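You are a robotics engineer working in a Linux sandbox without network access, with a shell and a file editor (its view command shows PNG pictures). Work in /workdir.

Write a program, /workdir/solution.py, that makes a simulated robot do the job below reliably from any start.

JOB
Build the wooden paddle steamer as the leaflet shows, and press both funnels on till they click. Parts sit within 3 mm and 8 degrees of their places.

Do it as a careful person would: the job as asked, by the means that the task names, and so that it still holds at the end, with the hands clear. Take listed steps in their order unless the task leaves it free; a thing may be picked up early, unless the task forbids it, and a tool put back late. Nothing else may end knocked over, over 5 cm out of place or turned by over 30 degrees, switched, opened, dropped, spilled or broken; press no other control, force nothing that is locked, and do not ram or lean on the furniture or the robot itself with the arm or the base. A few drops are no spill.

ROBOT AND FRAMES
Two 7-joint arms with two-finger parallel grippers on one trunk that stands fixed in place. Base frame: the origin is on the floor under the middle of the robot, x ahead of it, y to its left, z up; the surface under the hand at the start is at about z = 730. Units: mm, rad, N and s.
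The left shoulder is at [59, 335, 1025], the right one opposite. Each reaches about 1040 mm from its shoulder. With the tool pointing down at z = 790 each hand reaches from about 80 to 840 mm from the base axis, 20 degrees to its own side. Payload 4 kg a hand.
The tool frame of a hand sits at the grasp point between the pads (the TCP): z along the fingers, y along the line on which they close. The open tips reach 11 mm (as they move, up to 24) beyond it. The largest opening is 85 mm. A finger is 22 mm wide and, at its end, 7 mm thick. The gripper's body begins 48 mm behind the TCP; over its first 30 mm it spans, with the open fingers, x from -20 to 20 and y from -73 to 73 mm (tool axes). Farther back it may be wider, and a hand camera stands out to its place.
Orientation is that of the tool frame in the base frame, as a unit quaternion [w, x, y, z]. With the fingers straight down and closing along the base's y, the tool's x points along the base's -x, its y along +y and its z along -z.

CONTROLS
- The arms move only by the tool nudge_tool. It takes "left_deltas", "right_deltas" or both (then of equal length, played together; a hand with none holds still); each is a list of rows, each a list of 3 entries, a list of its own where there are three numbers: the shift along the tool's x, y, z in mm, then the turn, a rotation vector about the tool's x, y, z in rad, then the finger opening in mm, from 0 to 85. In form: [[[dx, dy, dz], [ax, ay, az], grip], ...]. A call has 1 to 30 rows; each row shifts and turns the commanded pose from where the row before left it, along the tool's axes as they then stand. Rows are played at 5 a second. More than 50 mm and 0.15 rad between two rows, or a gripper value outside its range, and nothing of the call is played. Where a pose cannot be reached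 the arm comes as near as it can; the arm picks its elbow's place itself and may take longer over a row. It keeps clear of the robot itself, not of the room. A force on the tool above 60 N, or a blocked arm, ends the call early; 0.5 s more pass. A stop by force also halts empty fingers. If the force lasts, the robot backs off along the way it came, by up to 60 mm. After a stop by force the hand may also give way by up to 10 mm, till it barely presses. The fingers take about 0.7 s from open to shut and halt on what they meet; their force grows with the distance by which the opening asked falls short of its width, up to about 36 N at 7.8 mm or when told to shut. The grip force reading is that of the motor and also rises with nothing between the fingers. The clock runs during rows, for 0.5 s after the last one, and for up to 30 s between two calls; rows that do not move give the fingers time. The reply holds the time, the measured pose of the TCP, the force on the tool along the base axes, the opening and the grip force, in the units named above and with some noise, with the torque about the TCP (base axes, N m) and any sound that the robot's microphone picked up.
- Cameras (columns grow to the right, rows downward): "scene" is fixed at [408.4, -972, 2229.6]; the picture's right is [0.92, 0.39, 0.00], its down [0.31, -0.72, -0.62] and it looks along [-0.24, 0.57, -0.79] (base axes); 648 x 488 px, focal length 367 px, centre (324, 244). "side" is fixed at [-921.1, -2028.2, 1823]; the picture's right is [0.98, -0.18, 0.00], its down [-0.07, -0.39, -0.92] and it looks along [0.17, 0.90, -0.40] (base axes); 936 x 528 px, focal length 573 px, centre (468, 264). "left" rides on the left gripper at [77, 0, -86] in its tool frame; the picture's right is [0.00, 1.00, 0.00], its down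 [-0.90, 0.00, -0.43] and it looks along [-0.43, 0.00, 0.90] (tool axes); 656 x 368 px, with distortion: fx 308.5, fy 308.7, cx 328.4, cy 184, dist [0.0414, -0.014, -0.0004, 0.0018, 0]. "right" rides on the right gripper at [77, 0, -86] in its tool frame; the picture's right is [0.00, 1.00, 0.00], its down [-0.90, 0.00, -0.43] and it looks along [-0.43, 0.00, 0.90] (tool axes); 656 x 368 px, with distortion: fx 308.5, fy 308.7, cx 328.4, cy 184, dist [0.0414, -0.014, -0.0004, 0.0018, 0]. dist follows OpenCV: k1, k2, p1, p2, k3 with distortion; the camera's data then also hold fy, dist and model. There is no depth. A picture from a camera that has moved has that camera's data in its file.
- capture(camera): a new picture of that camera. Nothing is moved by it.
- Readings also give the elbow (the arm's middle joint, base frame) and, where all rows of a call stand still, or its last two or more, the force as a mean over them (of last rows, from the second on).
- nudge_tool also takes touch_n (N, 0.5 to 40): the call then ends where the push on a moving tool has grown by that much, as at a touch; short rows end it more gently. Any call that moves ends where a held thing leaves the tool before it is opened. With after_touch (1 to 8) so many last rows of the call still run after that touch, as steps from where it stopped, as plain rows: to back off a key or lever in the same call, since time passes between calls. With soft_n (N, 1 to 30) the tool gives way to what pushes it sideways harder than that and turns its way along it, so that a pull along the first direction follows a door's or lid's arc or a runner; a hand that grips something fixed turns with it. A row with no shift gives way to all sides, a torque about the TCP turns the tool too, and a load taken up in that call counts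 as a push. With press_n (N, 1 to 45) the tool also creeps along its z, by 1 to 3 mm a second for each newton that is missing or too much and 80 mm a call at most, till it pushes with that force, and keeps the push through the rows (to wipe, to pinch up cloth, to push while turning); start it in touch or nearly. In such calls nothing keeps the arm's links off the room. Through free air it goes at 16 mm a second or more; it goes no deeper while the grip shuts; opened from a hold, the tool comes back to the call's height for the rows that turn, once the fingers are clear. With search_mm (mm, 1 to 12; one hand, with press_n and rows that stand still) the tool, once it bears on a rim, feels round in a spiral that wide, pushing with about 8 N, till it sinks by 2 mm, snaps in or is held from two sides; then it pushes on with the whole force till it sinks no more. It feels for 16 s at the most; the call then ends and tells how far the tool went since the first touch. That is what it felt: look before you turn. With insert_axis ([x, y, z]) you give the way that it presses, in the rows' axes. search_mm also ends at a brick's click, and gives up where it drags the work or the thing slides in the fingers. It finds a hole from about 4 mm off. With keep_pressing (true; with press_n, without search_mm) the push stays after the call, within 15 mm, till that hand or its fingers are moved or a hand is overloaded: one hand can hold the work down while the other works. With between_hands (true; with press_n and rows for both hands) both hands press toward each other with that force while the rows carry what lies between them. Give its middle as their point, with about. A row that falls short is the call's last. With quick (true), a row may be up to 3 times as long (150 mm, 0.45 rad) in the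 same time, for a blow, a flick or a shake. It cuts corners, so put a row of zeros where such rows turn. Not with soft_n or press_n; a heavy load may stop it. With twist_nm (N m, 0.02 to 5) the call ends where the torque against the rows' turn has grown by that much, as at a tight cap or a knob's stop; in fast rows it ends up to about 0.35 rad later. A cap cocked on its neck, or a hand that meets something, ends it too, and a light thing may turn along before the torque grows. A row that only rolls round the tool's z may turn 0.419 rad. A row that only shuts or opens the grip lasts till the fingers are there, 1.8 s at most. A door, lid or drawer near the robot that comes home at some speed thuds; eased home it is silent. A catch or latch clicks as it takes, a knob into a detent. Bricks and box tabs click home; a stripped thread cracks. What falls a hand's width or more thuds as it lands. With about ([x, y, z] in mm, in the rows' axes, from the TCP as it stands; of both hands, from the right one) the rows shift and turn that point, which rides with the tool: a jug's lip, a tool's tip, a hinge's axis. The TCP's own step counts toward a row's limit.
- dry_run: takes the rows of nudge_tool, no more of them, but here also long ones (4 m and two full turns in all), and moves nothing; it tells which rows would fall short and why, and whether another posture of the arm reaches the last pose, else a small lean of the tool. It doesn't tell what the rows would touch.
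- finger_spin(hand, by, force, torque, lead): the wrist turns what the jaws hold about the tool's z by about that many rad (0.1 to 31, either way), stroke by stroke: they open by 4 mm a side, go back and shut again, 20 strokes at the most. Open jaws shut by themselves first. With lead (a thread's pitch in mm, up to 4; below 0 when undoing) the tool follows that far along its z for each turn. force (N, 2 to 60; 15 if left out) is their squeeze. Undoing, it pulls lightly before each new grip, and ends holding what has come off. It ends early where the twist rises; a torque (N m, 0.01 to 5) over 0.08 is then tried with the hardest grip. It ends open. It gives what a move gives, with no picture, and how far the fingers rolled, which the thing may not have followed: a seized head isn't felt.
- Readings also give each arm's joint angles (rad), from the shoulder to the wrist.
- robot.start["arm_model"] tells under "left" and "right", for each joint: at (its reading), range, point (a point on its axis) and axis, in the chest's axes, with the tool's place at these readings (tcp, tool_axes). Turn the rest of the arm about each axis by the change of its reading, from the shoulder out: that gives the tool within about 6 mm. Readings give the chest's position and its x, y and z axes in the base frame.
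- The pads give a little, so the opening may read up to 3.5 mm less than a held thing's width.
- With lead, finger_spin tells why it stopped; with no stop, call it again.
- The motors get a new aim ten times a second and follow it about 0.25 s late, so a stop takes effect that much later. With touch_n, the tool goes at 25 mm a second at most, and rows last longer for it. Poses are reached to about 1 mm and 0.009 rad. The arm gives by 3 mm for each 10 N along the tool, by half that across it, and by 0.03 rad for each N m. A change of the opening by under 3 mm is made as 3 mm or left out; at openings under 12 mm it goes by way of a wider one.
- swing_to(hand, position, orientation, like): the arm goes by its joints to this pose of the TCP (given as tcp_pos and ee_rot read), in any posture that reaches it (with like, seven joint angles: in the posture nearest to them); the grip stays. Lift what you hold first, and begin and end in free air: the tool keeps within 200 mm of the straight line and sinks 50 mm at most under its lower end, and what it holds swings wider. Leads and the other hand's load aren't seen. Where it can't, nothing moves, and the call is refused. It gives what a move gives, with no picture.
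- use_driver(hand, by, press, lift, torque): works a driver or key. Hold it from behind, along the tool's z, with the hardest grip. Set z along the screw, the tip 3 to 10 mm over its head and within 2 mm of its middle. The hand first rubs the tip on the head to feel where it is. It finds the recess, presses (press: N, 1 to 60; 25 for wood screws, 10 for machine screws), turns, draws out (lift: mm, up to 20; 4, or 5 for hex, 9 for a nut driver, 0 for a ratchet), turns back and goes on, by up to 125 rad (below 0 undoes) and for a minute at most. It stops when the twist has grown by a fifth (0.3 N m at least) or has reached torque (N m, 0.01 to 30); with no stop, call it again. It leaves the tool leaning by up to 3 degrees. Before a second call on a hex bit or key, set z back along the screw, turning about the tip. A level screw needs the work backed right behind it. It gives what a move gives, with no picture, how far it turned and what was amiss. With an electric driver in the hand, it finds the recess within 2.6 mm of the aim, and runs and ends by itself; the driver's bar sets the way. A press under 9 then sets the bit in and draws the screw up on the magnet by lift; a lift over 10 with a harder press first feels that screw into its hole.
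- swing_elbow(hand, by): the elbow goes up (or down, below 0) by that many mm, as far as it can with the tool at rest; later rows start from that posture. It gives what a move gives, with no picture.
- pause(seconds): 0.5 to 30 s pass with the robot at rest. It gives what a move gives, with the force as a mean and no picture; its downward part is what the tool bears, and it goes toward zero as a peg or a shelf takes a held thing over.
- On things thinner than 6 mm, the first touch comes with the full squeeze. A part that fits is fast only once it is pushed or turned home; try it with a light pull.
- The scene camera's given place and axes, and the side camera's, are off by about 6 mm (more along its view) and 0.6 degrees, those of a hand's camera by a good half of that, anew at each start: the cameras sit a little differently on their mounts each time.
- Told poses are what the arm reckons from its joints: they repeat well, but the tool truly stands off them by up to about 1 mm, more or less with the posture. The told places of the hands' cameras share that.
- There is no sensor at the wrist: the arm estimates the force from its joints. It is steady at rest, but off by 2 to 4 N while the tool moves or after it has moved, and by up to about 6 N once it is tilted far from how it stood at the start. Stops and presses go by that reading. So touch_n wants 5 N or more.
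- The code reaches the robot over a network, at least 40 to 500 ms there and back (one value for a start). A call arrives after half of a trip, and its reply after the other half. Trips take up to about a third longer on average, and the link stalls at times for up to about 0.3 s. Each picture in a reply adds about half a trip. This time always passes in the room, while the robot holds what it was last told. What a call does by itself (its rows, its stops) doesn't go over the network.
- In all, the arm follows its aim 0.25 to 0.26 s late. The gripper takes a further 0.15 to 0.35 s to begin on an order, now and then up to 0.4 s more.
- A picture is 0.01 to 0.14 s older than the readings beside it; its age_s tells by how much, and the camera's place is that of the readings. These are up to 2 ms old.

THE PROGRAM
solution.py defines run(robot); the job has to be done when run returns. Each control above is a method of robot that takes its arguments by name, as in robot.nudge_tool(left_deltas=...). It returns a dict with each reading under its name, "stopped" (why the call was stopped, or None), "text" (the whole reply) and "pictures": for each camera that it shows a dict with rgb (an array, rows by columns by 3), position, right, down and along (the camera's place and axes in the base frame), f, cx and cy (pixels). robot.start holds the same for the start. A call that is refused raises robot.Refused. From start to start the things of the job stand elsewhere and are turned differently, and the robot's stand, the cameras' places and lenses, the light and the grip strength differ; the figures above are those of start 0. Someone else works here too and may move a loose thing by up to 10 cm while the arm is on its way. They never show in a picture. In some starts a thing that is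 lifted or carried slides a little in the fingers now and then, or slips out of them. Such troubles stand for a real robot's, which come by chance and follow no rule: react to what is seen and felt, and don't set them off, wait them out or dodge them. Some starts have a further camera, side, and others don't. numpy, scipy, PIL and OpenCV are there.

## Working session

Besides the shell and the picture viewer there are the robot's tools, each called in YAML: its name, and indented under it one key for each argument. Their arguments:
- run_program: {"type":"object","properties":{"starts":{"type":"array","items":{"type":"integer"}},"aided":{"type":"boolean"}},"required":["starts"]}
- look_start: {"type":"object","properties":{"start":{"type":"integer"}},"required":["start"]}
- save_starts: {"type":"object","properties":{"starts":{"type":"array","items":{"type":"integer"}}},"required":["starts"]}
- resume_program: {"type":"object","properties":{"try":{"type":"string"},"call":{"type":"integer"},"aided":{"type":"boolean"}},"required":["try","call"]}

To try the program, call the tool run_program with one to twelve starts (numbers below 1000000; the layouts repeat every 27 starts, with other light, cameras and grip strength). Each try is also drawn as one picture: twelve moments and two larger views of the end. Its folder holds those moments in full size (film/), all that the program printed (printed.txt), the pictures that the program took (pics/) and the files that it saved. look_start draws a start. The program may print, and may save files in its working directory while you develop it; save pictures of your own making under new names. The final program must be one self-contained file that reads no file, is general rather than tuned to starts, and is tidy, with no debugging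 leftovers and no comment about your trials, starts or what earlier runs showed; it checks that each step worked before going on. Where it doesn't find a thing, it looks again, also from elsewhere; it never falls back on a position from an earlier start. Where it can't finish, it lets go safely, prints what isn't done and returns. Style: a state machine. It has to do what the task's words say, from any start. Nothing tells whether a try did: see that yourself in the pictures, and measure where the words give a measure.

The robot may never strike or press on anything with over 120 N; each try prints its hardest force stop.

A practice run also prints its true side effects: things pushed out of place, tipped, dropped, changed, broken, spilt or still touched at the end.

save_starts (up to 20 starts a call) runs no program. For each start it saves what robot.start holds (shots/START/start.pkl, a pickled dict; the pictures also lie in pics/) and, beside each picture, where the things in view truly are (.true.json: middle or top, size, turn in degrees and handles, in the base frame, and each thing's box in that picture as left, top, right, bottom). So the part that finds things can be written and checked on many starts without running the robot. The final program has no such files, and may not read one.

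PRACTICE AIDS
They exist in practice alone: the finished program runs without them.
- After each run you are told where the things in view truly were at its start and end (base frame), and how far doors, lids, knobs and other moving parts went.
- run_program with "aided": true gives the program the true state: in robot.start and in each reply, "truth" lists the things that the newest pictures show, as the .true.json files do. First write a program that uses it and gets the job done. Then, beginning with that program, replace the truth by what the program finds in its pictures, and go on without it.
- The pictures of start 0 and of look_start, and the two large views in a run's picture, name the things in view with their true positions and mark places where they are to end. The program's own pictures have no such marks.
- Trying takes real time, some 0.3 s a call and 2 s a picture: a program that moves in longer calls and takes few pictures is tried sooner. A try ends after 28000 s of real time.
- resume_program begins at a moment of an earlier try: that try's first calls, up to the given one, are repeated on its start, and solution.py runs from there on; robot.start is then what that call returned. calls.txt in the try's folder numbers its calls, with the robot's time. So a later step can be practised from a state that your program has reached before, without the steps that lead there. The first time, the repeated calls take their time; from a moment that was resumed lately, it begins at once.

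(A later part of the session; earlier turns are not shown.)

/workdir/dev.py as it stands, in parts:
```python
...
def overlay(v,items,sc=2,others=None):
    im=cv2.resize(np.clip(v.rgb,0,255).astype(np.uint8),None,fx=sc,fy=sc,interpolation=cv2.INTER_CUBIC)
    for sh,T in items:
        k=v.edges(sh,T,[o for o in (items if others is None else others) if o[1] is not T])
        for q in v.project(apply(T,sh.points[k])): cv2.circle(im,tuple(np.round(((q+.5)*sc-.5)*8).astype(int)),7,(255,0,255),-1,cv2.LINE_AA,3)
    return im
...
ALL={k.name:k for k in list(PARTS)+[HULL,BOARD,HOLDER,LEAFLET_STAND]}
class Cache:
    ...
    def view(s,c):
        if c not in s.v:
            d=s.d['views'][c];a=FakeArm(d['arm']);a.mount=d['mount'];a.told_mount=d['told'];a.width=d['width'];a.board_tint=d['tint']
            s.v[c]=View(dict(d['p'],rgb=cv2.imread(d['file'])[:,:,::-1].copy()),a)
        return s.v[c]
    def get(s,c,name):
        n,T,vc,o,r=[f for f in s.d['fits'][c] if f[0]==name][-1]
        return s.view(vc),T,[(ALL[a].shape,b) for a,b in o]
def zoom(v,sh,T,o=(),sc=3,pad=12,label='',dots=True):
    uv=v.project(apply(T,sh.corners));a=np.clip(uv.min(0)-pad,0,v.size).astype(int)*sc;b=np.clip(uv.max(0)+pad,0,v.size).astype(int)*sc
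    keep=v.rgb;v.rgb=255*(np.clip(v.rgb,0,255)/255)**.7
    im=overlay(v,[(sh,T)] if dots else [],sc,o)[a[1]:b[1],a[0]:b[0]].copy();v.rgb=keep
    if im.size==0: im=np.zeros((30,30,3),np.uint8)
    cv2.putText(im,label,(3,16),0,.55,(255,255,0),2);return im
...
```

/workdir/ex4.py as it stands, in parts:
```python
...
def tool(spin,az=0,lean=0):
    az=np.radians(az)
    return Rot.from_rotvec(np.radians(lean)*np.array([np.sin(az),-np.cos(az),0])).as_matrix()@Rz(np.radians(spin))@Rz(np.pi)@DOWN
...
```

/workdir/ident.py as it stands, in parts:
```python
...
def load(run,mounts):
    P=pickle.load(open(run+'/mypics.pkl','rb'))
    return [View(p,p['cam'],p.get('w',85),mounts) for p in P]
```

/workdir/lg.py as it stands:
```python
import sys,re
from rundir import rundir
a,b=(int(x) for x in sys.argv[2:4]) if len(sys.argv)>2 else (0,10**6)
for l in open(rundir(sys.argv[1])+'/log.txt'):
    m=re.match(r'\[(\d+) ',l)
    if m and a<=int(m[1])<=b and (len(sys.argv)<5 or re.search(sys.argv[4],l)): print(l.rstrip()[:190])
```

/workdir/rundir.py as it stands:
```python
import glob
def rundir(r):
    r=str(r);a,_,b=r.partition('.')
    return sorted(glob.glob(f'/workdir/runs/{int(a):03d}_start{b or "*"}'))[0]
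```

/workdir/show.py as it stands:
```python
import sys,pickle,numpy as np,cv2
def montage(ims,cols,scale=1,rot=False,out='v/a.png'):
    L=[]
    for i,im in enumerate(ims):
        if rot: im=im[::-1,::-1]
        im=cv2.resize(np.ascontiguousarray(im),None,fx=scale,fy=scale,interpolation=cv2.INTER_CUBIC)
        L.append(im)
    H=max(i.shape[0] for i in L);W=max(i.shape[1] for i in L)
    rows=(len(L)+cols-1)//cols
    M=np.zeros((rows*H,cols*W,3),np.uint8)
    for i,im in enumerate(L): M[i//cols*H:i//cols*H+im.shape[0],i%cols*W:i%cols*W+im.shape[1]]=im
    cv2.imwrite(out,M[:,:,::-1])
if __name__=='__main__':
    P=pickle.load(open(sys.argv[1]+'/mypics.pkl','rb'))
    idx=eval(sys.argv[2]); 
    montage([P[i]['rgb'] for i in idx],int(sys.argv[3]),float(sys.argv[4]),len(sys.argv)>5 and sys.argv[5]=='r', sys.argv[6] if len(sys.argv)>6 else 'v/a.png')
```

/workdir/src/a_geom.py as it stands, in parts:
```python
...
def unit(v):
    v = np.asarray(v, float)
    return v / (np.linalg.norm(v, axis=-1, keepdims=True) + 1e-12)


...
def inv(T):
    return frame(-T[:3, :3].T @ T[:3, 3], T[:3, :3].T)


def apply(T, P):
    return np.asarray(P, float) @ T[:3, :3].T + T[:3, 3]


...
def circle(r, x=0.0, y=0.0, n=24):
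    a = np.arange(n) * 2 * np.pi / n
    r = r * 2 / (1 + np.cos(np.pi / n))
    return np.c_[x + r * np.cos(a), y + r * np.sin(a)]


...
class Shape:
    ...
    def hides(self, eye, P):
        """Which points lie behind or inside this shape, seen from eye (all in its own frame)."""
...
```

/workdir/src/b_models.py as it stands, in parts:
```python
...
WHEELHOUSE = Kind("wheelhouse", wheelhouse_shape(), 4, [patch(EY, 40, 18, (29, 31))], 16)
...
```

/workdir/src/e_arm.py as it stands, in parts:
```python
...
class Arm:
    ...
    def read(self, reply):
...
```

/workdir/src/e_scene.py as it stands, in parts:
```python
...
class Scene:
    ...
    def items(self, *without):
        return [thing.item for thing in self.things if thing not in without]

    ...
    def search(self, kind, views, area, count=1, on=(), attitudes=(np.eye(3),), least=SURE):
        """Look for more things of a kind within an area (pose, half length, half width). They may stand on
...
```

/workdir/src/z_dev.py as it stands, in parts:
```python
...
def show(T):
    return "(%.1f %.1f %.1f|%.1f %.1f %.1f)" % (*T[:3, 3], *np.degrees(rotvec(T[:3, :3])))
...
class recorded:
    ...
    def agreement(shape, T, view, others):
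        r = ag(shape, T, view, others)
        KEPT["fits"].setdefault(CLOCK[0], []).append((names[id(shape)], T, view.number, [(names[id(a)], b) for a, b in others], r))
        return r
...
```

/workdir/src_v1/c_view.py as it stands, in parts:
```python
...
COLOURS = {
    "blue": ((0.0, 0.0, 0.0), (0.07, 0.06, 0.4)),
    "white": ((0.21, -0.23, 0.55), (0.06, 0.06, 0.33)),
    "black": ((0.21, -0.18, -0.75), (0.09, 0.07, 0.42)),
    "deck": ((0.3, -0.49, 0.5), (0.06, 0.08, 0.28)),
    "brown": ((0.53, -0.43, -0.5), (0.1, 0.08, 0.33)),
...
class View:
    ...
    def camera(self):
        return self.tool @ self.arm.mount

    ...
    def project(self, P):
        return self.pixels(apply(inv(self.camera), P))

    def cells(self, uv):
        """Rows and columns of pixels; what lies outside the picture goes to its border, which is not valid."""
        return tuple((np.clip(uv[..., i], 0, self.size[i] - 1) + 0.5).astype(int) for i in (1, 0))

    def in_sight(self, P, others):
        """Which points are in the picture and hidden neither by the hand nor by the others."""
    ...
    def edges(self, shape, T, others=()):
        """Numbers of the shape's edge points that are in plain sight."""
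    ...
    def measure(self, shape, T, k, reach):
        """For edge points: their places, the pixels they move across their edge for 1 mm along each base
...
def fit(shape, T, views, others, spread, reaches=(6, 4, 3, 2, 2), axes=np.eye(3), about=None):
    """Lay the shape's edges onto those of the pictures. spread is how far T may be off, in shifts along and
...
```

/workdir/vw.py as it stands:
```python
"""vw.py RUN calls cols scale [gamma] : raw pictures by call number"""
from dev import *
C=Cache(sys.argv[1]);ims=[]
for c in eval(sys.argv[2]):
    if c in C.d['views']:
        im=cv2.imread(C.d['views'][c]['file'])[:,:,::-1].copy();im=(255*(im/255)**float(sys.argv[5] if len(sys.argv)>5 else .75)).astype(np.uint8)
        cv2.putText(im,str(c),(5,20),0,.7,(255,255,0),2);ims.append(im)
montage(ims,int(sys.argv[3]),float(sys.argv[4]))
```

View /workdir/v/a.png

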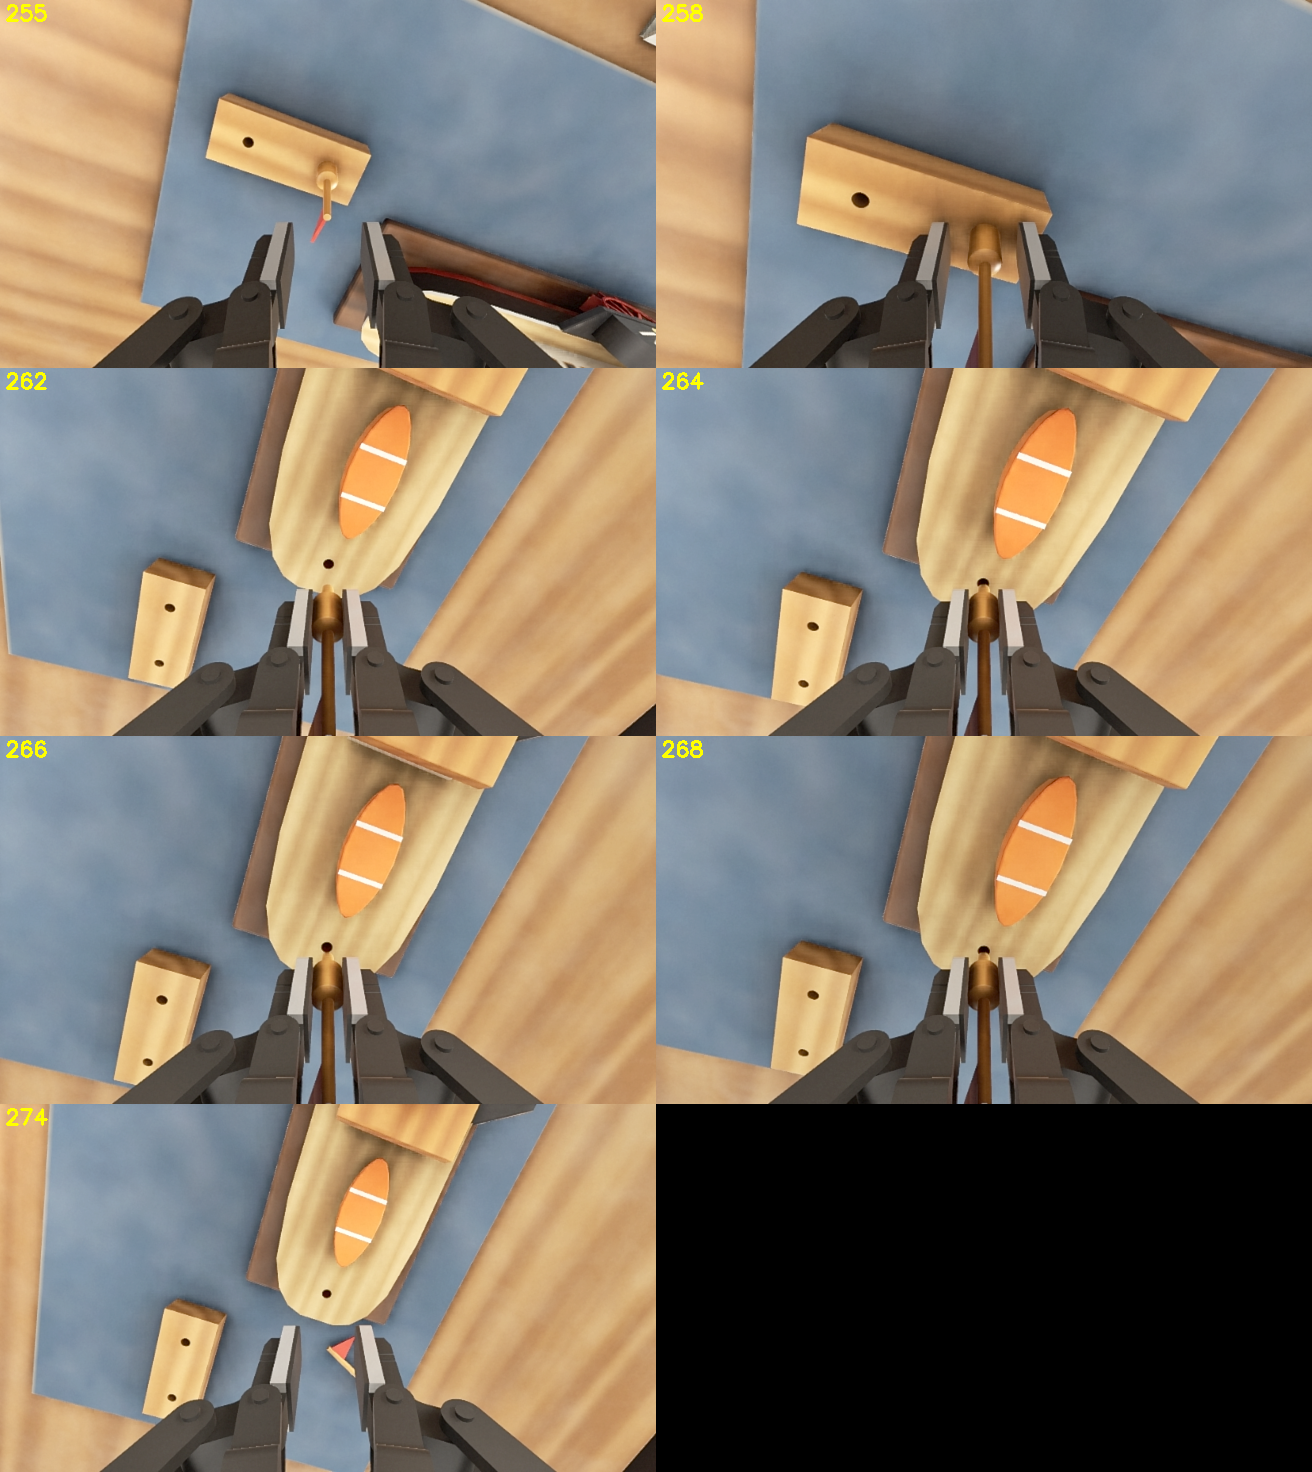

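```bash
cd /workdir && python lg.py 14.2 120 160; python vw.py 14.2 "range(120,150)" 3 .7; head -c 900 shots/1/pics/000_left.true.json; ls runs/014_start2/pics | head
```

```text
[123 223s] close look 0.89 1.0 (-0.5 0.7 0.3|-0.0 -0.1 -0.1)
[126 228s] at take (-0.3 0.0 1.3|0.3 0.1 0.2) 0.76 1.0 (0.0 0.0 0.1|-0.0 -0.1 -0.2)
[127 230s] width 40.0 [-1.5  0.8  1.4]
[130 235s] held 0.39 (0.5 -0.6 0.4|0.1 -0.7 0.0) 0.49 (0.8 -0.3 3.7|-0.0 -7.3 0.0)
[130 235s]    hull [0.66 0.56] (-0.6 1.4 -0.8|0.0 -0.1 0.1) off (6.0 -0.6 36.6|0.0 -7.3 -0.3)
[132 236s] held 0.34 (0.5 -0.5 -0.2|0.2 -0.5 -0.1) 0.49 (1.0 -0.4 2.9|0.0 -7.2 0.0)
[132 236s]    hull [0.71 0.53] (-0.1 -0.0 -0.2|-0.0 -0.0 -0.0) off (-0.4 -0.0 21.7|-0.0 0.2 0.1)
[133 239s] insert True [-0.05 -0.05 13.23] [-1.5  0.2  1.3]
[134 242s] push 12 {}  [-4.2 -1.6 11.4] 895.9
[135 251s] push 10 {'search_mm': 3} t sank and bears again, or is held fro [2.5 2.3 1.8] 888.7
[136 253s] push 12 {}  [-0.7  0.1 10.6] 888.4
[136 253s] left [-4.85 -0.95  5.73]
[137 253s] held 0.34 (0.4 -0.7 -0.2|0.1 -0.6 -0.1) 0.52 (1.2 -0.3 2.7|0.0 -7.5 0.0)
[137 253s]    hull [0.69 0.5 ] (-0.3 0.1 0.3|0.0 -0.1 -0.0) off (3.9 0.5 5.9|-0.5 0.9 -0.0)
[139 255s] held 0.32 (0.3 -0.8 -0.0|0.2 -0.7 -0.1) 0.51 (1.2 -0.3 2.8|0.1 -7.6 0.0)
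[139 255s]    hull [0.7 0.5] (-0.0 0.2 0.0|-0.0 -0.0 0.0) off (4.3 0.5 21.0|-0.4 0.8 -0.0)
[141 256s] held 0.35 (0.3 -0.8 -0.2|0.2 -0.6 -0.1) 0.5 (1.4 -0.3 2.4|0.1 -7.6 0.0)
[141 256s]    hull [0.71 0.51] (-0.1 -0.1 -0.2|0.0 -0.0 0.0) off (-0.1 0.4 21.3|0.1 0.1 -0.0)
[142 260s] insert True [ 0.32  0.22 13.05] [-0.1  1.1  1.7]
[143 262s] push 12 {}  [-3.2 -0.1 11.5] 895.6
[144 279s] push 10 {'search_mm': 3}  [-4.1  1.   6.7] 895.8
[145 282s] push 12 {}  [-3.4  0.8 12. ] 895.3
[145 282s] left [ 3.12  1.82 12.75]
[146 282s] held 0.26 (0.5 -0.5 -0.6|0.1 -0.9 -0.1) 0.56 (2.2 -0.3 1.4|0.0 -8.9 0.0)
[146 282s]    hull [0.67 0.52] (-0.0 0.6 0.2|0.0 -0.0 -0.0) off (-2.7 -1.5 14.1|-0.6 -1.0 -0.7)
[148 283s] held 0.25 (0.4 -0.4 -0.5|0.1 -0.9 -0.0) 0.55 (2.2 -0.3 1.3|0.1 -8.9 0.0)
[148 283s]    hull [0.7  0.52] (0.2 -0.2 -0.1|-0.0 -0.0 -0.0) off (-1.5 1.6 18.1|-0.2 -1.4 -0.7)
[150 284s] held 0.22 (0.3 -0.4 -0.3|0.1 -0.9 -0.0) 0.53 (2.3 -0.3 1.3|0.0 -8.9 0.0)
[150 284s]    hull [0.71 0.51] (-0.2 -0.1 -0.0|-0.0 -0.0 0.0) off (-0.7 -0.8 21.5|-0.2 -0.0 -0.2)
[151 287s] insert True [-0.53  0.11 13.89] [-0.2 -0.1  2.2]
[152 290s] push 12 {}  [-1.9 -1.2 10.6] 894.8
[153 295s] push 10 {'search_mm': 3} t sank and bears again, or is held fro [1.4 0.5 2.3] 886.6
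[154 297s] push 12 {}  [-1.5 -1.5 11.1] 886.3
[154 297s] left [-3.13 -0.29  5.39]
[155 297s] held 0.27 (0.5 -0.4 -0.7|0.1 -1.1 -0.1) 0.54 (2.3 -0.3 1.0|0.0 -8.9 0.0)
[155 297s]    hull [0.68 0.5 ] (0.1 0.1 -0.3|0.0 -0.0 0.0) off (2.6 0.8 5.8|0.6 0.6 -0.2)
[155 297s] TROUBLE insert the wheelhouse does not go onto its pins (601.1 30.2 886.3|-177.0 -12.2 -27.6)
[155 297s] END cpu 42
{"time_s": 0.0, "things": [{"name": "steamer hull", "centre": [608.0, -31.0, 796.0], "size": [410.0, 140.0, 114.0], "yaw": -93.0, "tilt": 0, "foot_top_z": [739.0, 853.0], "box": [-1, 139, 302, 258]}, {"name": "saloon block", "centre": [752.0, -156.0, 754.0], "size": [170.0, 50.0, 30.0], "yaw": -90.0, "tilt": 0, "foot_top_z": [739.0, 769.0], "box": [6, 261, 145, 304]}, {"name": "sun deck", "centre": [763.0, 78.0, 744.0], "size": [182.0, 56.0, 10.0], "yaw": -95.0, "tilt": 0, "foot_top_z": [739.0, 749.0], "box": [211, 262, 304, 301]}, {"name": "wheelhouse", "centre": [750.0, -304.0, 755.0], "size": [40.0, 40.0, 32.0], "yaw": -81.0, "tilt": 0, "foot_top_z": [739.0, 771.0]}, {"name": "paddle box", "centre": [581.0, 250.0, 758.0], "size": [76.0, 22.0, 38.0], "yaw": -85.0, "tilt": 0, "foot_top_z": [739.0, 777.0], "box": [331, 159, 392, 190]}, {"name": "paddle box", "centre": [549.0, -314.0, 758000_left.json
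000_left.png
000_right.json
000_right.png
000_scene.json
000_scene.png
000_side.json
000_side.png
008_right.json
008_right.png
```

View /workdir/v/a.png

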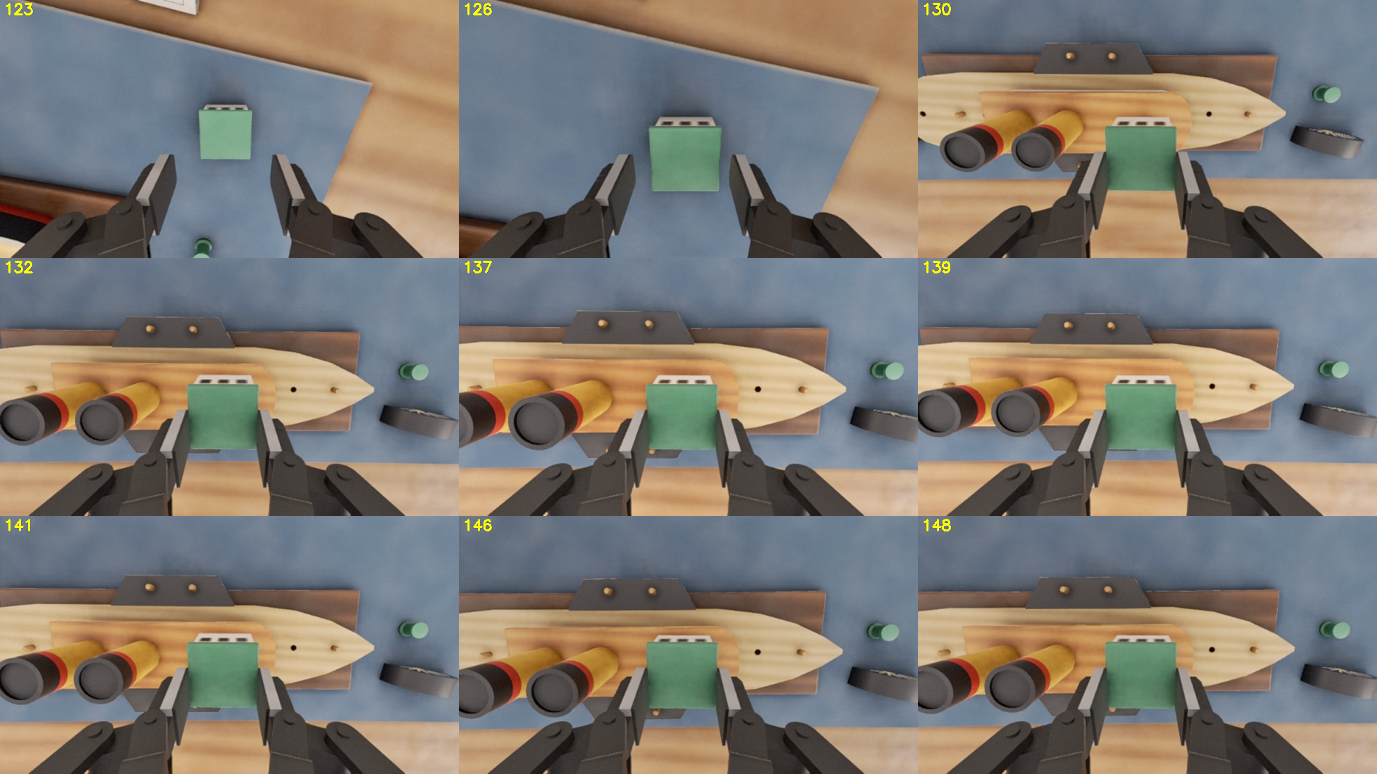

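```bash
cd /workdir && cat > t8.py <<'E'
from dev import *
C=Cache('14.2');ims=[]
v,T,o=C.get(126,'wheelhouse');ims+=[zoom(v,WHEELHOUSE.shape,T,o,5,dots=False),zoom(v,WHEELHOUSE.shape,T,o,5)]
for c in(130,148):
    F=[f for f in C.d['fits'][c] if f[0]=='wheelhouse'];v=C.view(c)
    b=max(F,key=lambda f:f[4][0])
    ims+=[zoom(v,WHEELHOUSE.shape,F[0][1],(),5,dots=False),zoom(v,WHEELHOUSE.shape,F[0][1],(),5),zoom(v,WHEELHOUSE.shape,b[1],(),5)][:]
montage(ims[:2]+[ims[0]*0]+ims[2:],3,.7)
E
python t8.py
```

```text
(no output)
```

View /workdir/v/a.png

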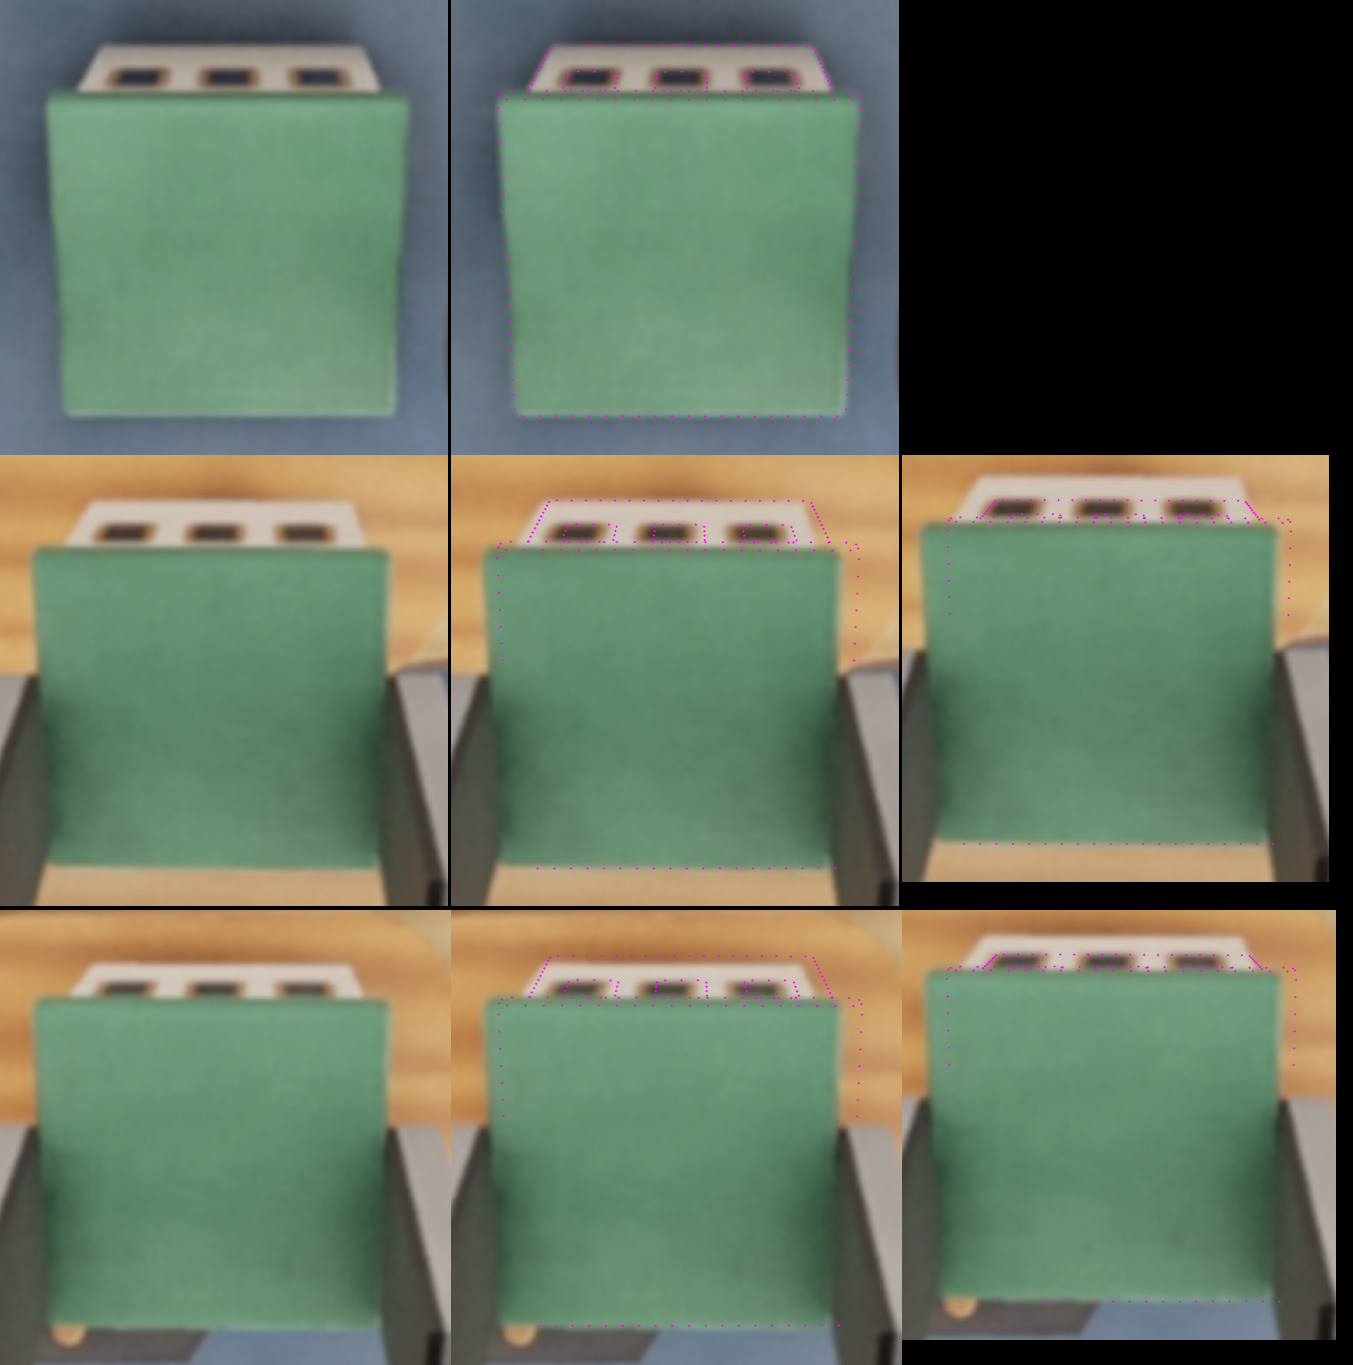

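```bash
cd /workdir && cat > t8.py <<'E'
from dev import *
import re
for run in ['14.1','14.2','14.3','14.4','14.5','14.6']:
    C=Cache(run);L=open(rundir(run)+'/log.txt').read().splitlines();last=None
    print(run,[l[l.index(']')+2:][:70] for l in L if ' mount ' in l])
    fresh=False
    for l in L:
        c=int(l[1:].split()[0])
        if ' == ' in l: name=re.search(r'== (.*) (left|right)',l)[1];fresh=True
        if ' held ' in l and fresh:
            fresh=False
            F=[f for f in C.d['fits'][c] if f[0]==name];v=C.view(c);sh=ALL[name].shape;T=F[0][1]
            ax=v.tool[:3,:3]
            P=fit(sh,T,[v],[],(.5,3,.8,.02,.012,.02),(8,6,4,3,2,2),ax)[0]
            H=fit(v.hand,v.tool,[v],[],(1,3,1,.005,.005,.005),(8,6,4,3,2,2),ax,v.tool[:3,3])[0]
            m=apply(inv(v.tool)@P,sh.middle*(name!='flagstaff'))
            print('  ',c,name,C.d['views'][c]['arm'],'y %.1f'%m[1],'%.2f -> %.2f'%(F[0][4][0],agreement(sh,P,v,[])[0]),show(inv(v.tool)@P@inv(T)@v.tool)[-16:],'hand',show(inv(v.tool)@H))
E
python t8.py
```

```text
14.1 ['right mount [ 80.61   1.23 -91.28] [ 0.27 -0.37 -0.05] hull (608.5 -31', 'left mount [ 76.39   0.87 -80.91] [-0.34 -0.26  0.14] hull (608.0 -31.']
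   44 saloon block right y -0.0 0.94 -> 0.93 0|-0.2 0.0 -0.0) hand (-0.7 -0.0 0.6|-0.0 -0.1 0.0)
   65 sun deck left y 0.1 0.77 -> 0.76 1|-0.0 0.0 -0.0) hand (-0.8 0.1 1.0|-0.1 0.0 0.1)
   86 funnel right y -0.0 0.61 -> 0.60 0|-0.1 0.1 -0.0) hand (-2.2 -0.0 2.2|-0.0 -0.1 0.0)
   108 funnel left y 0.0 0.54 -> 0.55 .1|0.3 -0.0 0.0) hand (-2.0 0.1 2.1|-0.0 -0.1 -0.0)
   137 wheelhouse right y 0.0 0.86 -> 0.88 0.3|0.3 0.0 0.2) hand (-1.2 -0.0 1.2|-0.0 0.0 0.0)Traceback (most recent call last):
  File "/workdir/t8.py", line 12, in <module>
    F=[f for f in C.d['fits'][c] if f[0]==name];v=C.view(c);sh=ALL[name].shape;T=F[0][1]
                  ~~~~~~~~~~~^^^
KeyError: 155
```

```bash
cd /workdir && sed -i "s/if ' held ' in l and fresh:/if '] held ' in l and fresh:/" t8.py && python t8.py
```

```text
14.1 ['right mount [ 80.61   1.23 -91.28] [ 0.27 -0.37 -0.05] hull (608.5 -31', 'left mount [ 76.39   0.87 -80.91] [-0.34 -0.26  0.14] hull (608.0 -31.']
   44 saloon block right y -0.0 0.94 -> 0.93 0|-0.2 0.0 -0.0) hand (-0.7 -0.0 0.6|-0.0 -0.1 0.0)
   65 sun deck left y 0.1 0.77 -> 0.76 1|-0.0 0.0 -0.0) hand (-0.8 0.1 1.0|-0.1 0.0 0.1)
   86 funnel right y -0.0 0.61 -> 0.60 0|-0.1 0.1 -0.0) hand (-2.2 -0.0 2.2|-0.0 -0.1 0.0)
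   108 funnel left y 0.0 0.54 -> 0.55 .1|0.3 -0.0 0.0) hand (-2.0 0.1 2.1|-0.0 -0.1 -0.0)
   137 wheelhouse right y 0.0 0.86 -> 0.88 0.3|0.3 0.0 0.2) hand (-1.2 -0.0 1.2|-0.0 0.0 0.0)
   183 paddle box left y 0.1 0.36 -> 0.36 |-0.0 -0.1 -0.1) hand (0.0 0.6 0.4|-0.0 -0.0 -0.0)
14.2 ['right mount [ 75.22   0.38 -85.99] [-0.47  0.08 -0.4 ] hull (607.3 82.', 'left mount [ 76.43  -0.29 -89.7 ] [-0.03 -0.3   0.41] hull (608.0 80.5']
   41 saloon block left y 0.1 0.95 -> 0.96 0.1|0.1 0.1 0.1) hand (-0.6 0.1 1.6|-0.0 0.0 0.1)
   60 sun deck left y 0.1 0.91 -> 0.91 0|-0.0 -0.0 0.0) hand (-1.0 0.1 2.1|-0.0 0.0 0.1)
   79 funnel left y 0.4 0.27 -> 0.30 2|-0.3 -0.4 0.0) hand (-2.1 0.1 2.1|-0.0 -0.1 0.0)
   108 funnel right y -0.8 0.13 -> 0.14 .3|0.9 -0.2 0.1) hand (0.5 -0.2 -1.1|-0.1 0.0 -0.0)
   130 wheelhouse right y -2.0 0.39 -> 0.68 |-1.2 -0.5 -0.2) hand (3.0 -0.7 -1.4|-0.1 -0.0 0.0)
14.3 ['right mount [ 74.35   0.69 -84.77] [-0.03 -0.38  0.1 ] hull (616.2 -27', 'left mount [ 74.68   0.62 -83.24] [-0.03  0.07 -0.32] hull (616.7 -25.']
   44 saloon block right y -0.2 0.95 -> 0.96 1|-0.0 0.1 -0.0) hand (-0.2 -0.2 1.4|0.0 -0.0 -0.0)
   63 sun deck right y -0.2 0.82 -> 0.83 |-0.1 -0.1 -0.0) hand (-0.5 -0.2 2.0|0.0 -0.1 -0.1)
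   82 funnel right y -0.4 0.44 -> 0.42 1|-0.0 -0.1 0.0) hand (-1.4 -0.3 2.6|0.0 -0.1 0.0)
   104 funnel left y -0.3 0.50 -> 0.50 .0|0.3 -0.1 0.0) hand (-2.1 -0.2 1.5|0.1 -0.0 -0.0)
   126 wheelhouse right y -0.2 0.78 -> 0.77 0.4|0.3 0.1 0.2) hand (-0.9 -0.2 2.4|0.1 -0.1 -0.0)
   146 paddle box right y -0.3 0.33 -> 0.33 |-0.2 -0.1 -0.1) hand (0.6 0.6 0.5|-0.1 -0.0 0.0)
   176 paddle box left y -0.3 0.33 -> 0.33 0|-0.1 -0.0 0.2) hand (-0.4 -0.3 0.1|0.1 -0.1 0.0)
   197 capstan right y -0.0 0.15 -> 0.15 |-0.3 -0.1 -0.0) hand (-2.1 -0.3 3.5|0.0 -0.1 -0.0)
   219 lifeboat left y -0.2 0.63 -> 0.64 0|-0.0 -0.0 0.2) hand (-2.4 -0.2 1.8|0.0 -0.1 0.0)
   238 mast left y 0.1 0.32 -> 0.31 1|-0.4 0.0 -0.0) hand (-2.2 -0.2 1.6|0.0 -0.0 0.0)
   257 flagstaff left y 0.1 0.27 -> 0.32 |-0.5 -0.1 -0.3) hand (-2.3 -0.2 1.7|0.0 -0.0 -0.0)
14.4 ['right mount [ 74.28  -0.88 -85.48] [ 0.14 -0.01  0.2 ] hull (617.8 35.', 'left mount [ 80.98   0.3  -88.13] [-0.1  -0.09 -0.09] hull (617.5 35.4']
   45 saloon block left y 0.0 0.84 -> 0.83 .1|0.0 0.1 -0.1) hand (-0.4 -0.0 0.8|0.0 0.1 -0.0)
   64 sun deck left y -0.0 0.78 -> 0.79 0|-0.1 0.0 -0.0) hand (-0.7 -0.0 1.2|0.0 0.1 -0.0)
   83 funnel left y -0.1 0.59 -> 0.60 0|0.4 -0.0 -0.0) hand (-1.8 -0.0 2.2|0.0 -0.1 -0.0)
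   105 funnel right y 0.4 0.39 -> 0.39 .0|0.5 -0.1 0.0) hand (-1.5 0.6 1.0|0.0 0.0 0.0)
   132 wheelhouse right y 0.6 0.78 -> 0.76 .0|0.0 -1.2 0.1) hand (-0.6 0.6 -0.0|0.0 0.0 0.1)
   154 paddle box left y 0.1 0.41 -> 0.41 1|-0.1 0.0 -0.3) hand (0.0 0.5 0.5|0.0 -0.0 -0.0)
   178 paddle box right y 0.5 0.27 -> 0.27 1|-0.1 -0.1 0.2) hand (-0.4 0.5 -0.2|0.0 -0.0 0.0)
   197 capstan right y 0.6 0.30 -> 0.30 0|0.0 -0.3 -0.0) hand (-2.3 0.6 1.7|0.0 -0.0 0.0)
   219 lifeboat left y -0.2 0.60 -> 0.60 .2|0.0 0.0 -0.0) hand (-2.1 -0.1 2.5|0.0 -0.0 -0.0)
   243 mast left y -0.1 0.41 -> 0.41 0.1|0.2 0.0 0.0) hand (-2.0 -0.0 2.4|-0.0 -0.1 0.0)
   262 flagstaff left y -0.0 0.12 -> 0.12 1|0.2 -0.1 -0.3) hand (-2.4 -0.0 2.6|0.0 -0.1 -0.0)
14.5 ['right mount [ 75.55   0.87 -86.88] [0.41 0.08 0.06] hull (614.4 -88.7 ', 'left mount [ 76.11   1.44 -79.99] [0.31 0.11 0.44] hull (613.2 -88.3 7']
   44 saloon block right y 0.1 0.92 -> 0.92 .0|0.0 0.0 -0.0) hand (-0.7 0.1 0.8|-0.0 -0.0 0.0)
   65 sun deck right y 0.0 0.84 -> 0.84 0.1|0.1 0.1 0.1) hand (-1.0 0.1 1.3|-0.0 0.0 -0.0)
   84 funnel right y -0.0 0.55 -> 0.55 .1|0.3 0.0 -0.0) hand (-2.1 0.0 2.3|-0.0 -0.1 0.0)
   105 funnel left y 0.1 0.67 -> 0.67 1|-0.2 0.0 -0.0) hand (-2.2 -0.0 -0.0|0.0 0.1 -0.0)
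   127 wheelhouse right y 0.1 0.69 -> 0.73 .4|-1.0 0.1 0.0) hand (-1.3 0.1 1.5|-0.0 -0.0 -0.0)
   146 paddle box right y 0.1 0.67 -> 0.67 |-0.1 -0.0 -0.0) hand (-0.8 0.1 1.2|0.0 0.0 0.0)
   164 paddle box right y 0.2 0.27 -> 0.49 0.5|0.2 1.0 0.1) hand (-0.9 0.0 1.2|0.0 -0.0 -0.0)
   183 capstan right y -0.5 0.21 -> 0.22 0.3|0.7 0.1 0.0) hand (-3.0 -0.0 2.7|0.0 -0.1 -0.0)
   207 lifeboat left y -0.0 0.56 -> 0.56 1|-0.3 0.1 -0.1) hand (-2.6 -0.0 0.6|0.0 0.0 -0.0)
   226 mast left y 0.1 0.45 -> 0.44 .0|0.0 -0.0 0.0) hand (-2.7 -0.0 0.3|0.0 0.0 -0.0)
   247 flagstaff left y 0.1 0.14 -> 0.13 .0|0.1 -0.1 0.1) hand (-3.4 -0.1 0.9|0.0 -0.1 -0.0)
14.6 ['right mount [ 75.94  -1.58 -88.71] [0.13 0.62 0.13] hull (612.2 92.6 7', 'left mount [ 77.39   0.98 -87.11] [-0.43 -0.19  0.15] hull (611.7 93.8']
   57 saloon block left y -0.3 0.98 -> 0.98 0.1|0.0 0.0 0.0) hand (-0.0 -0.4 -1.1|0.0 0.1 0.0)
   76 sun deck left y -0.3 0.86 -> 0.87 |-0.0 -0.0 -0.0) hand (-0.4 -0.4 -0.6|-0.0 0.1 0.0)
   95 funnel left y -0.1 0.38 -> 0.43 3|-0.7 0.2 -0.0) hand (-1.6 -0.4 0.5|-0.1 -0.0 0.0)
   124 funnel right y 0.2 0.08 -> 0.08 |-1.0 -0.2 -0.1) hand (-1.5 0.7 0.1|0.0 -0.0 0.0)
   161 wheelhouse right y 0.6 0.52 -> 0.63 .1|0.0 -0.1 1.0) hand (-0.6 0.7 0.1|0.0 -0.0 0.0)
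   190 paddle box left y -0.3 0.53 -> 0.53 .1|0.1 -0.1 0.0) hand (-0.4 -0.4 -0.7|-0.0 -0.0 0.0)
   208 paddle box left y -0.4 0.47 -> 0.47 1|-0.1 0.1 -0.0) hand (-0.4 -0.4 -0.7|-0.0 -0.0 0.0)
   230 capstan right y 0.4 0.10 -> 0.16 2|-0.4 -0.1 0.0) hand (-2.6 0.8 -0.2|-0.0 -0.0 0.0)
   255 lifeboat left y -0.5 0.45 -> 0.44 1|-0.6 0.0 -0.1) hand (-2.0 -0.4 0.8|-0.0 -0.0 0.0)
   285 mast left y -0.6 0.31 -> 0.35 .2|0.2 0.0 -0.0) hand (-1.8 -0.4 0.6|-0.0 -0.0 0.0)
   304 flagstaff left y -0.4 0.06 -> 0.07 4|-0.2 0.0 -0.3) hand (-2.3 -0.4 1.1|0.0 -0.0 -0.0)
```

```bash
cd /workdir && python lg.py 14.2 0 40; cat > t8.py <<'E'
from dev import *
ims=[]
for run,arm in(('14.2','right'),('14.6','right'),('14.1','right')):
    C=Cache(run);cs=[c for c,v in C.d['views'].items() if v['arm']==arm][:4]
    for c in cs[2:]:
        v=C.view(c);im=overlay(v,[(v.hand,v.tool)],4,[]);ims+=[im[840:1340,640:1000],im[840:1340,1630:1990]]
montage(ims,6,.7)
E
python t8.py
```

```text
[6 16s] board [663.  94.] [324. 754.] 8
[6 16s] search hull [0.66 0.29 0.25 0.04 0.03]
[6 16s] search leaflet [0.68 0.39 0.22 0.   0.  ]
[15 31s] right mount [ 75.22   0.38 -85.99] [-0.47  0.08 -0.4 ] hull (607.3 82.5 739.2|0.1 -0.1 -82.1) [array([0.65, 0.91]), array([0.77, 0.6 ]), array([0.08, 0.69]), array([0.21, 0.72])]
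[29 53s] left mount [ 76.43  -0.29 -89.7 ] [-0.03 -0.3   0.41] hull (608.0 80.5 737.6|-0.1 -0.1 -82.3) [array([0.62, 0.87]), array([0.66, 0.66]), array([0.64, 0.7 ]), array([0.67, 0.71])]
[29 53s] search saloon block [0.93 0.9  0.64 0.6  0.6  0.51]
[29 53s] search wheelhouse [0.91 0.73 0.71 0.39 0.26 0.26]
[29 53s] search funnel [0.73 0.72 0.7  0.62 0.6  0.59]
[29 53s] search paddle box [0.71 0.66 0.66 0.64 0.48 0.47]
[29 53s] search capstan [0.97 0.71 0.7  0.24 0.17 0.13]
[29 53s] search lifeboat [0.77 0.67 0.67 0.22 0.19 0.14]
[29 53s] search sun deck [0.65 0.6  0.59 0.39 0.39 0.38]
[29 53s] search mast holder [0.76 0.69 0.69 0.53 0.4  0.4 ]
[29 53s] search mast [0.57 0.51 0.14 0.14 0.1  0.1 ]
[29 53s] search flagstaff [0.38 0.38 0.31 0.3  0.26 0.25]
[29 53s] == saloon block left 1.8 w 50 pitch 32 [-6.76  0.   31.44] 66 60
[34 83s] close look 0.99 0.83 (-0.5 0.4 -1.2|0.0 0.1 0.2)
[37 88s] at take (-0.7 -1.0 -0.9|0.2 -0.0 -0.1) 0.99 0.72 (0.3 -0.1 -0.3|0.0 0.0 0.0)
[38 90s] width 50.0 [-2.1  1.9  0.7]
```

View /workdir/v/a.png

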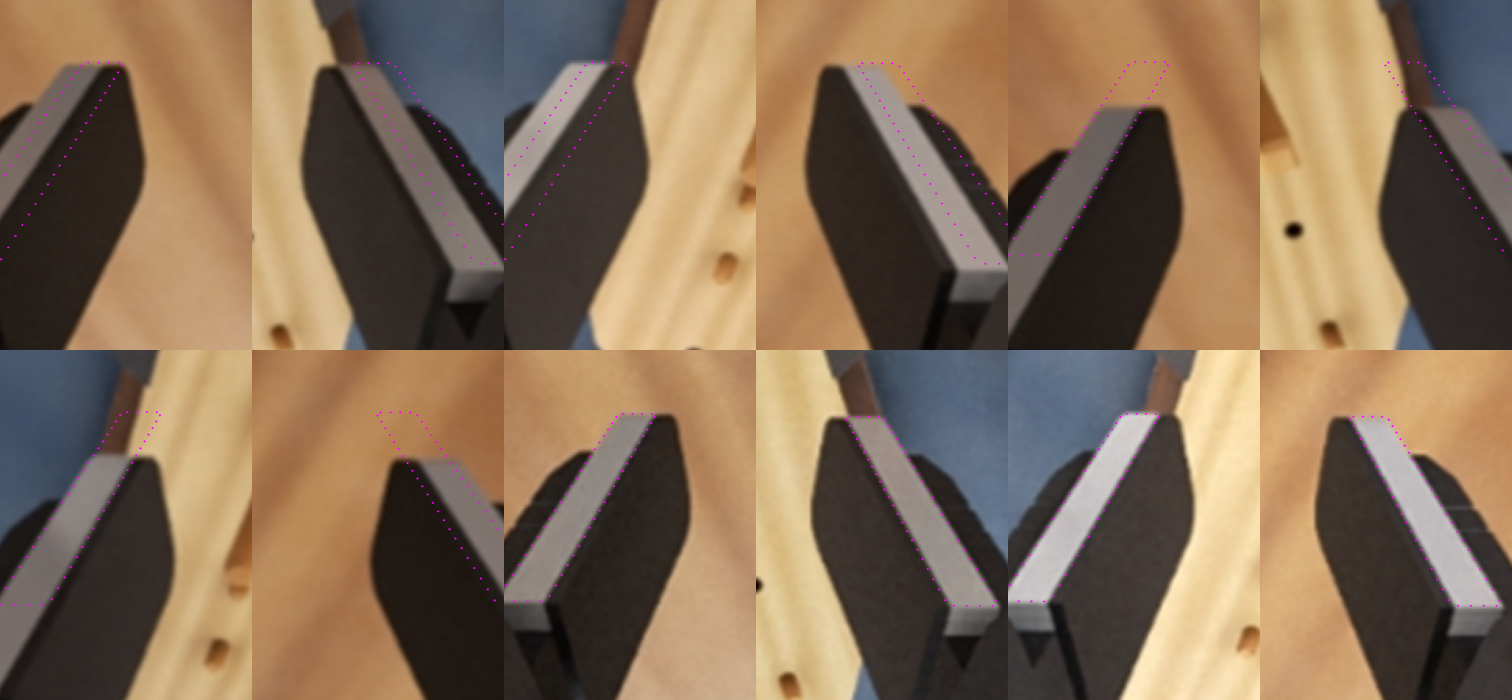

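```bash
cd /workdir && python lg.py 14.6 0 45 'mount|search hull|board|TROUB'; cat > t9.py <<'E'
from dev import *
S={c:[] for c in range(len(COLOURS))}
for run in ['14.1','14.2','14.3','14.4','14.5','14.6']:
    C=Cache(run)
    for c,F in C.d['fits'].items():
        best={}
        for f in F:
            k=(f[0],f[2],tuple(np.round(f[1][:2,3]/60)))
            if k not in best or f[4][0]>best[k][4][0]: best[k]=f
        for n,T,vc,o,r in best.values():
            if r[1]<.2 or n=='leaflet': continue
            v=C.view(vc);sh=ALL[n].shape;o=[(ALL[a].shape,b) for a,b in o]
            k=v.edges(sh,T,o)
            if len(k)<10: continue
            _,_,off,st=v.measure(sh,T,k,2);q=np.average((abs(off)<1)*st,weights=sh.weights[k])
            if q<.42 or (len(F)>40 and r[0]<.4): continue
            P,N,col=sh.paint;eye=apply(inv(T),v.camera[:3,3]);w=(unit(eye-P)*N).sum(1)
            f=np.flatnonzero((w>.25)&~sh.hides(eye,P));f=f[v.in_sight(apply(T,P[f]),o)]
            uv=v.project(apply(T,P[f]));e=v.project(apply(T,sh.points[k]))
            far=np.linalg.norm(uv[:,None]-e,axis=2).min(1)>2.5
            t=v.tints[v.cells(uv)]
            for cc in np.unique(col[f]):
                x=t[far&(col[f]==cc)][:25]
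                if len(x): S[cc].append(np.c_[x,np.full(len(x),int(run[-1])),np.full(len(x),list(ALL).index(n))])
    C.v.clear()
pickle.dump(S,open('tints.pkl','wb'))
E
python t9.py; cat > t10.py <<'E'
from dev import *
S=pickle.load(open('tints.pkl','rb'));ims=[]
pal=[(255,0,0),(0,160,0),(0,0,255),(200,160,0),(200,0,200),(0,180,180),(0,0,0)]
for c,name in enumerate(COLOURS):
    if not S[c]: continue
    X=np.vstack(S[c]);im=np.full((300,300,3),255,np.uint8)
    for g in np.arange(-1.5,1.6,.5): cv2.line(im,(0,int(150-g*100)),(300,int(150-g*100)),(220,220,220));cv2.line(im,(int(180+g*100),0),(int(180+g*100),300),(220,220,220))
    for x in X:
        for j in(0,1): cv2.circle(im,(int(180+x[2]*100),int(150-x[j]*100)),0,pal[int(x[3])-1] if j==0 else tuple(int(.6*q) for q in pal[int(x[3])-1]))
    cv2.putText(im,name,(3,16),0,.55,(0,0,0),1);ims.append(im)
montage(ims,4,1.2)
E
python t10.py
```

```text
[6 16s] board [665.  91.] [325. 748.] 10
[6 16s] search hull [0.63 0.25 0.24 0.04 0.03]
[15 33s] right mount [ 75.94  -1.58 -88.71] [0.13 0.62 0.13] hull (612.2 92.6 748.7|0.0 -0.3 -80.3) [array([0.5, 0.9]), array([0.79, 0.54]), array([0.07, 0.66]), array([0.64, 0.68])]
[29 56s] left mount [ 77.39   0.98 -87.11] [-0.43 -0.19  0.15] hull (611.7 93.8 741.1|-0.1 0.0 -80.1) [array([0.6 , 0.86]), array([0.68, 0.74]), array([0.61, 0.69]), array([0.31, 0.73])]
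[40 96s] TROUBLE carry the part slipped out of the fingers (725.9 39.6 848.1|121.7 -98.7 34.5)
```

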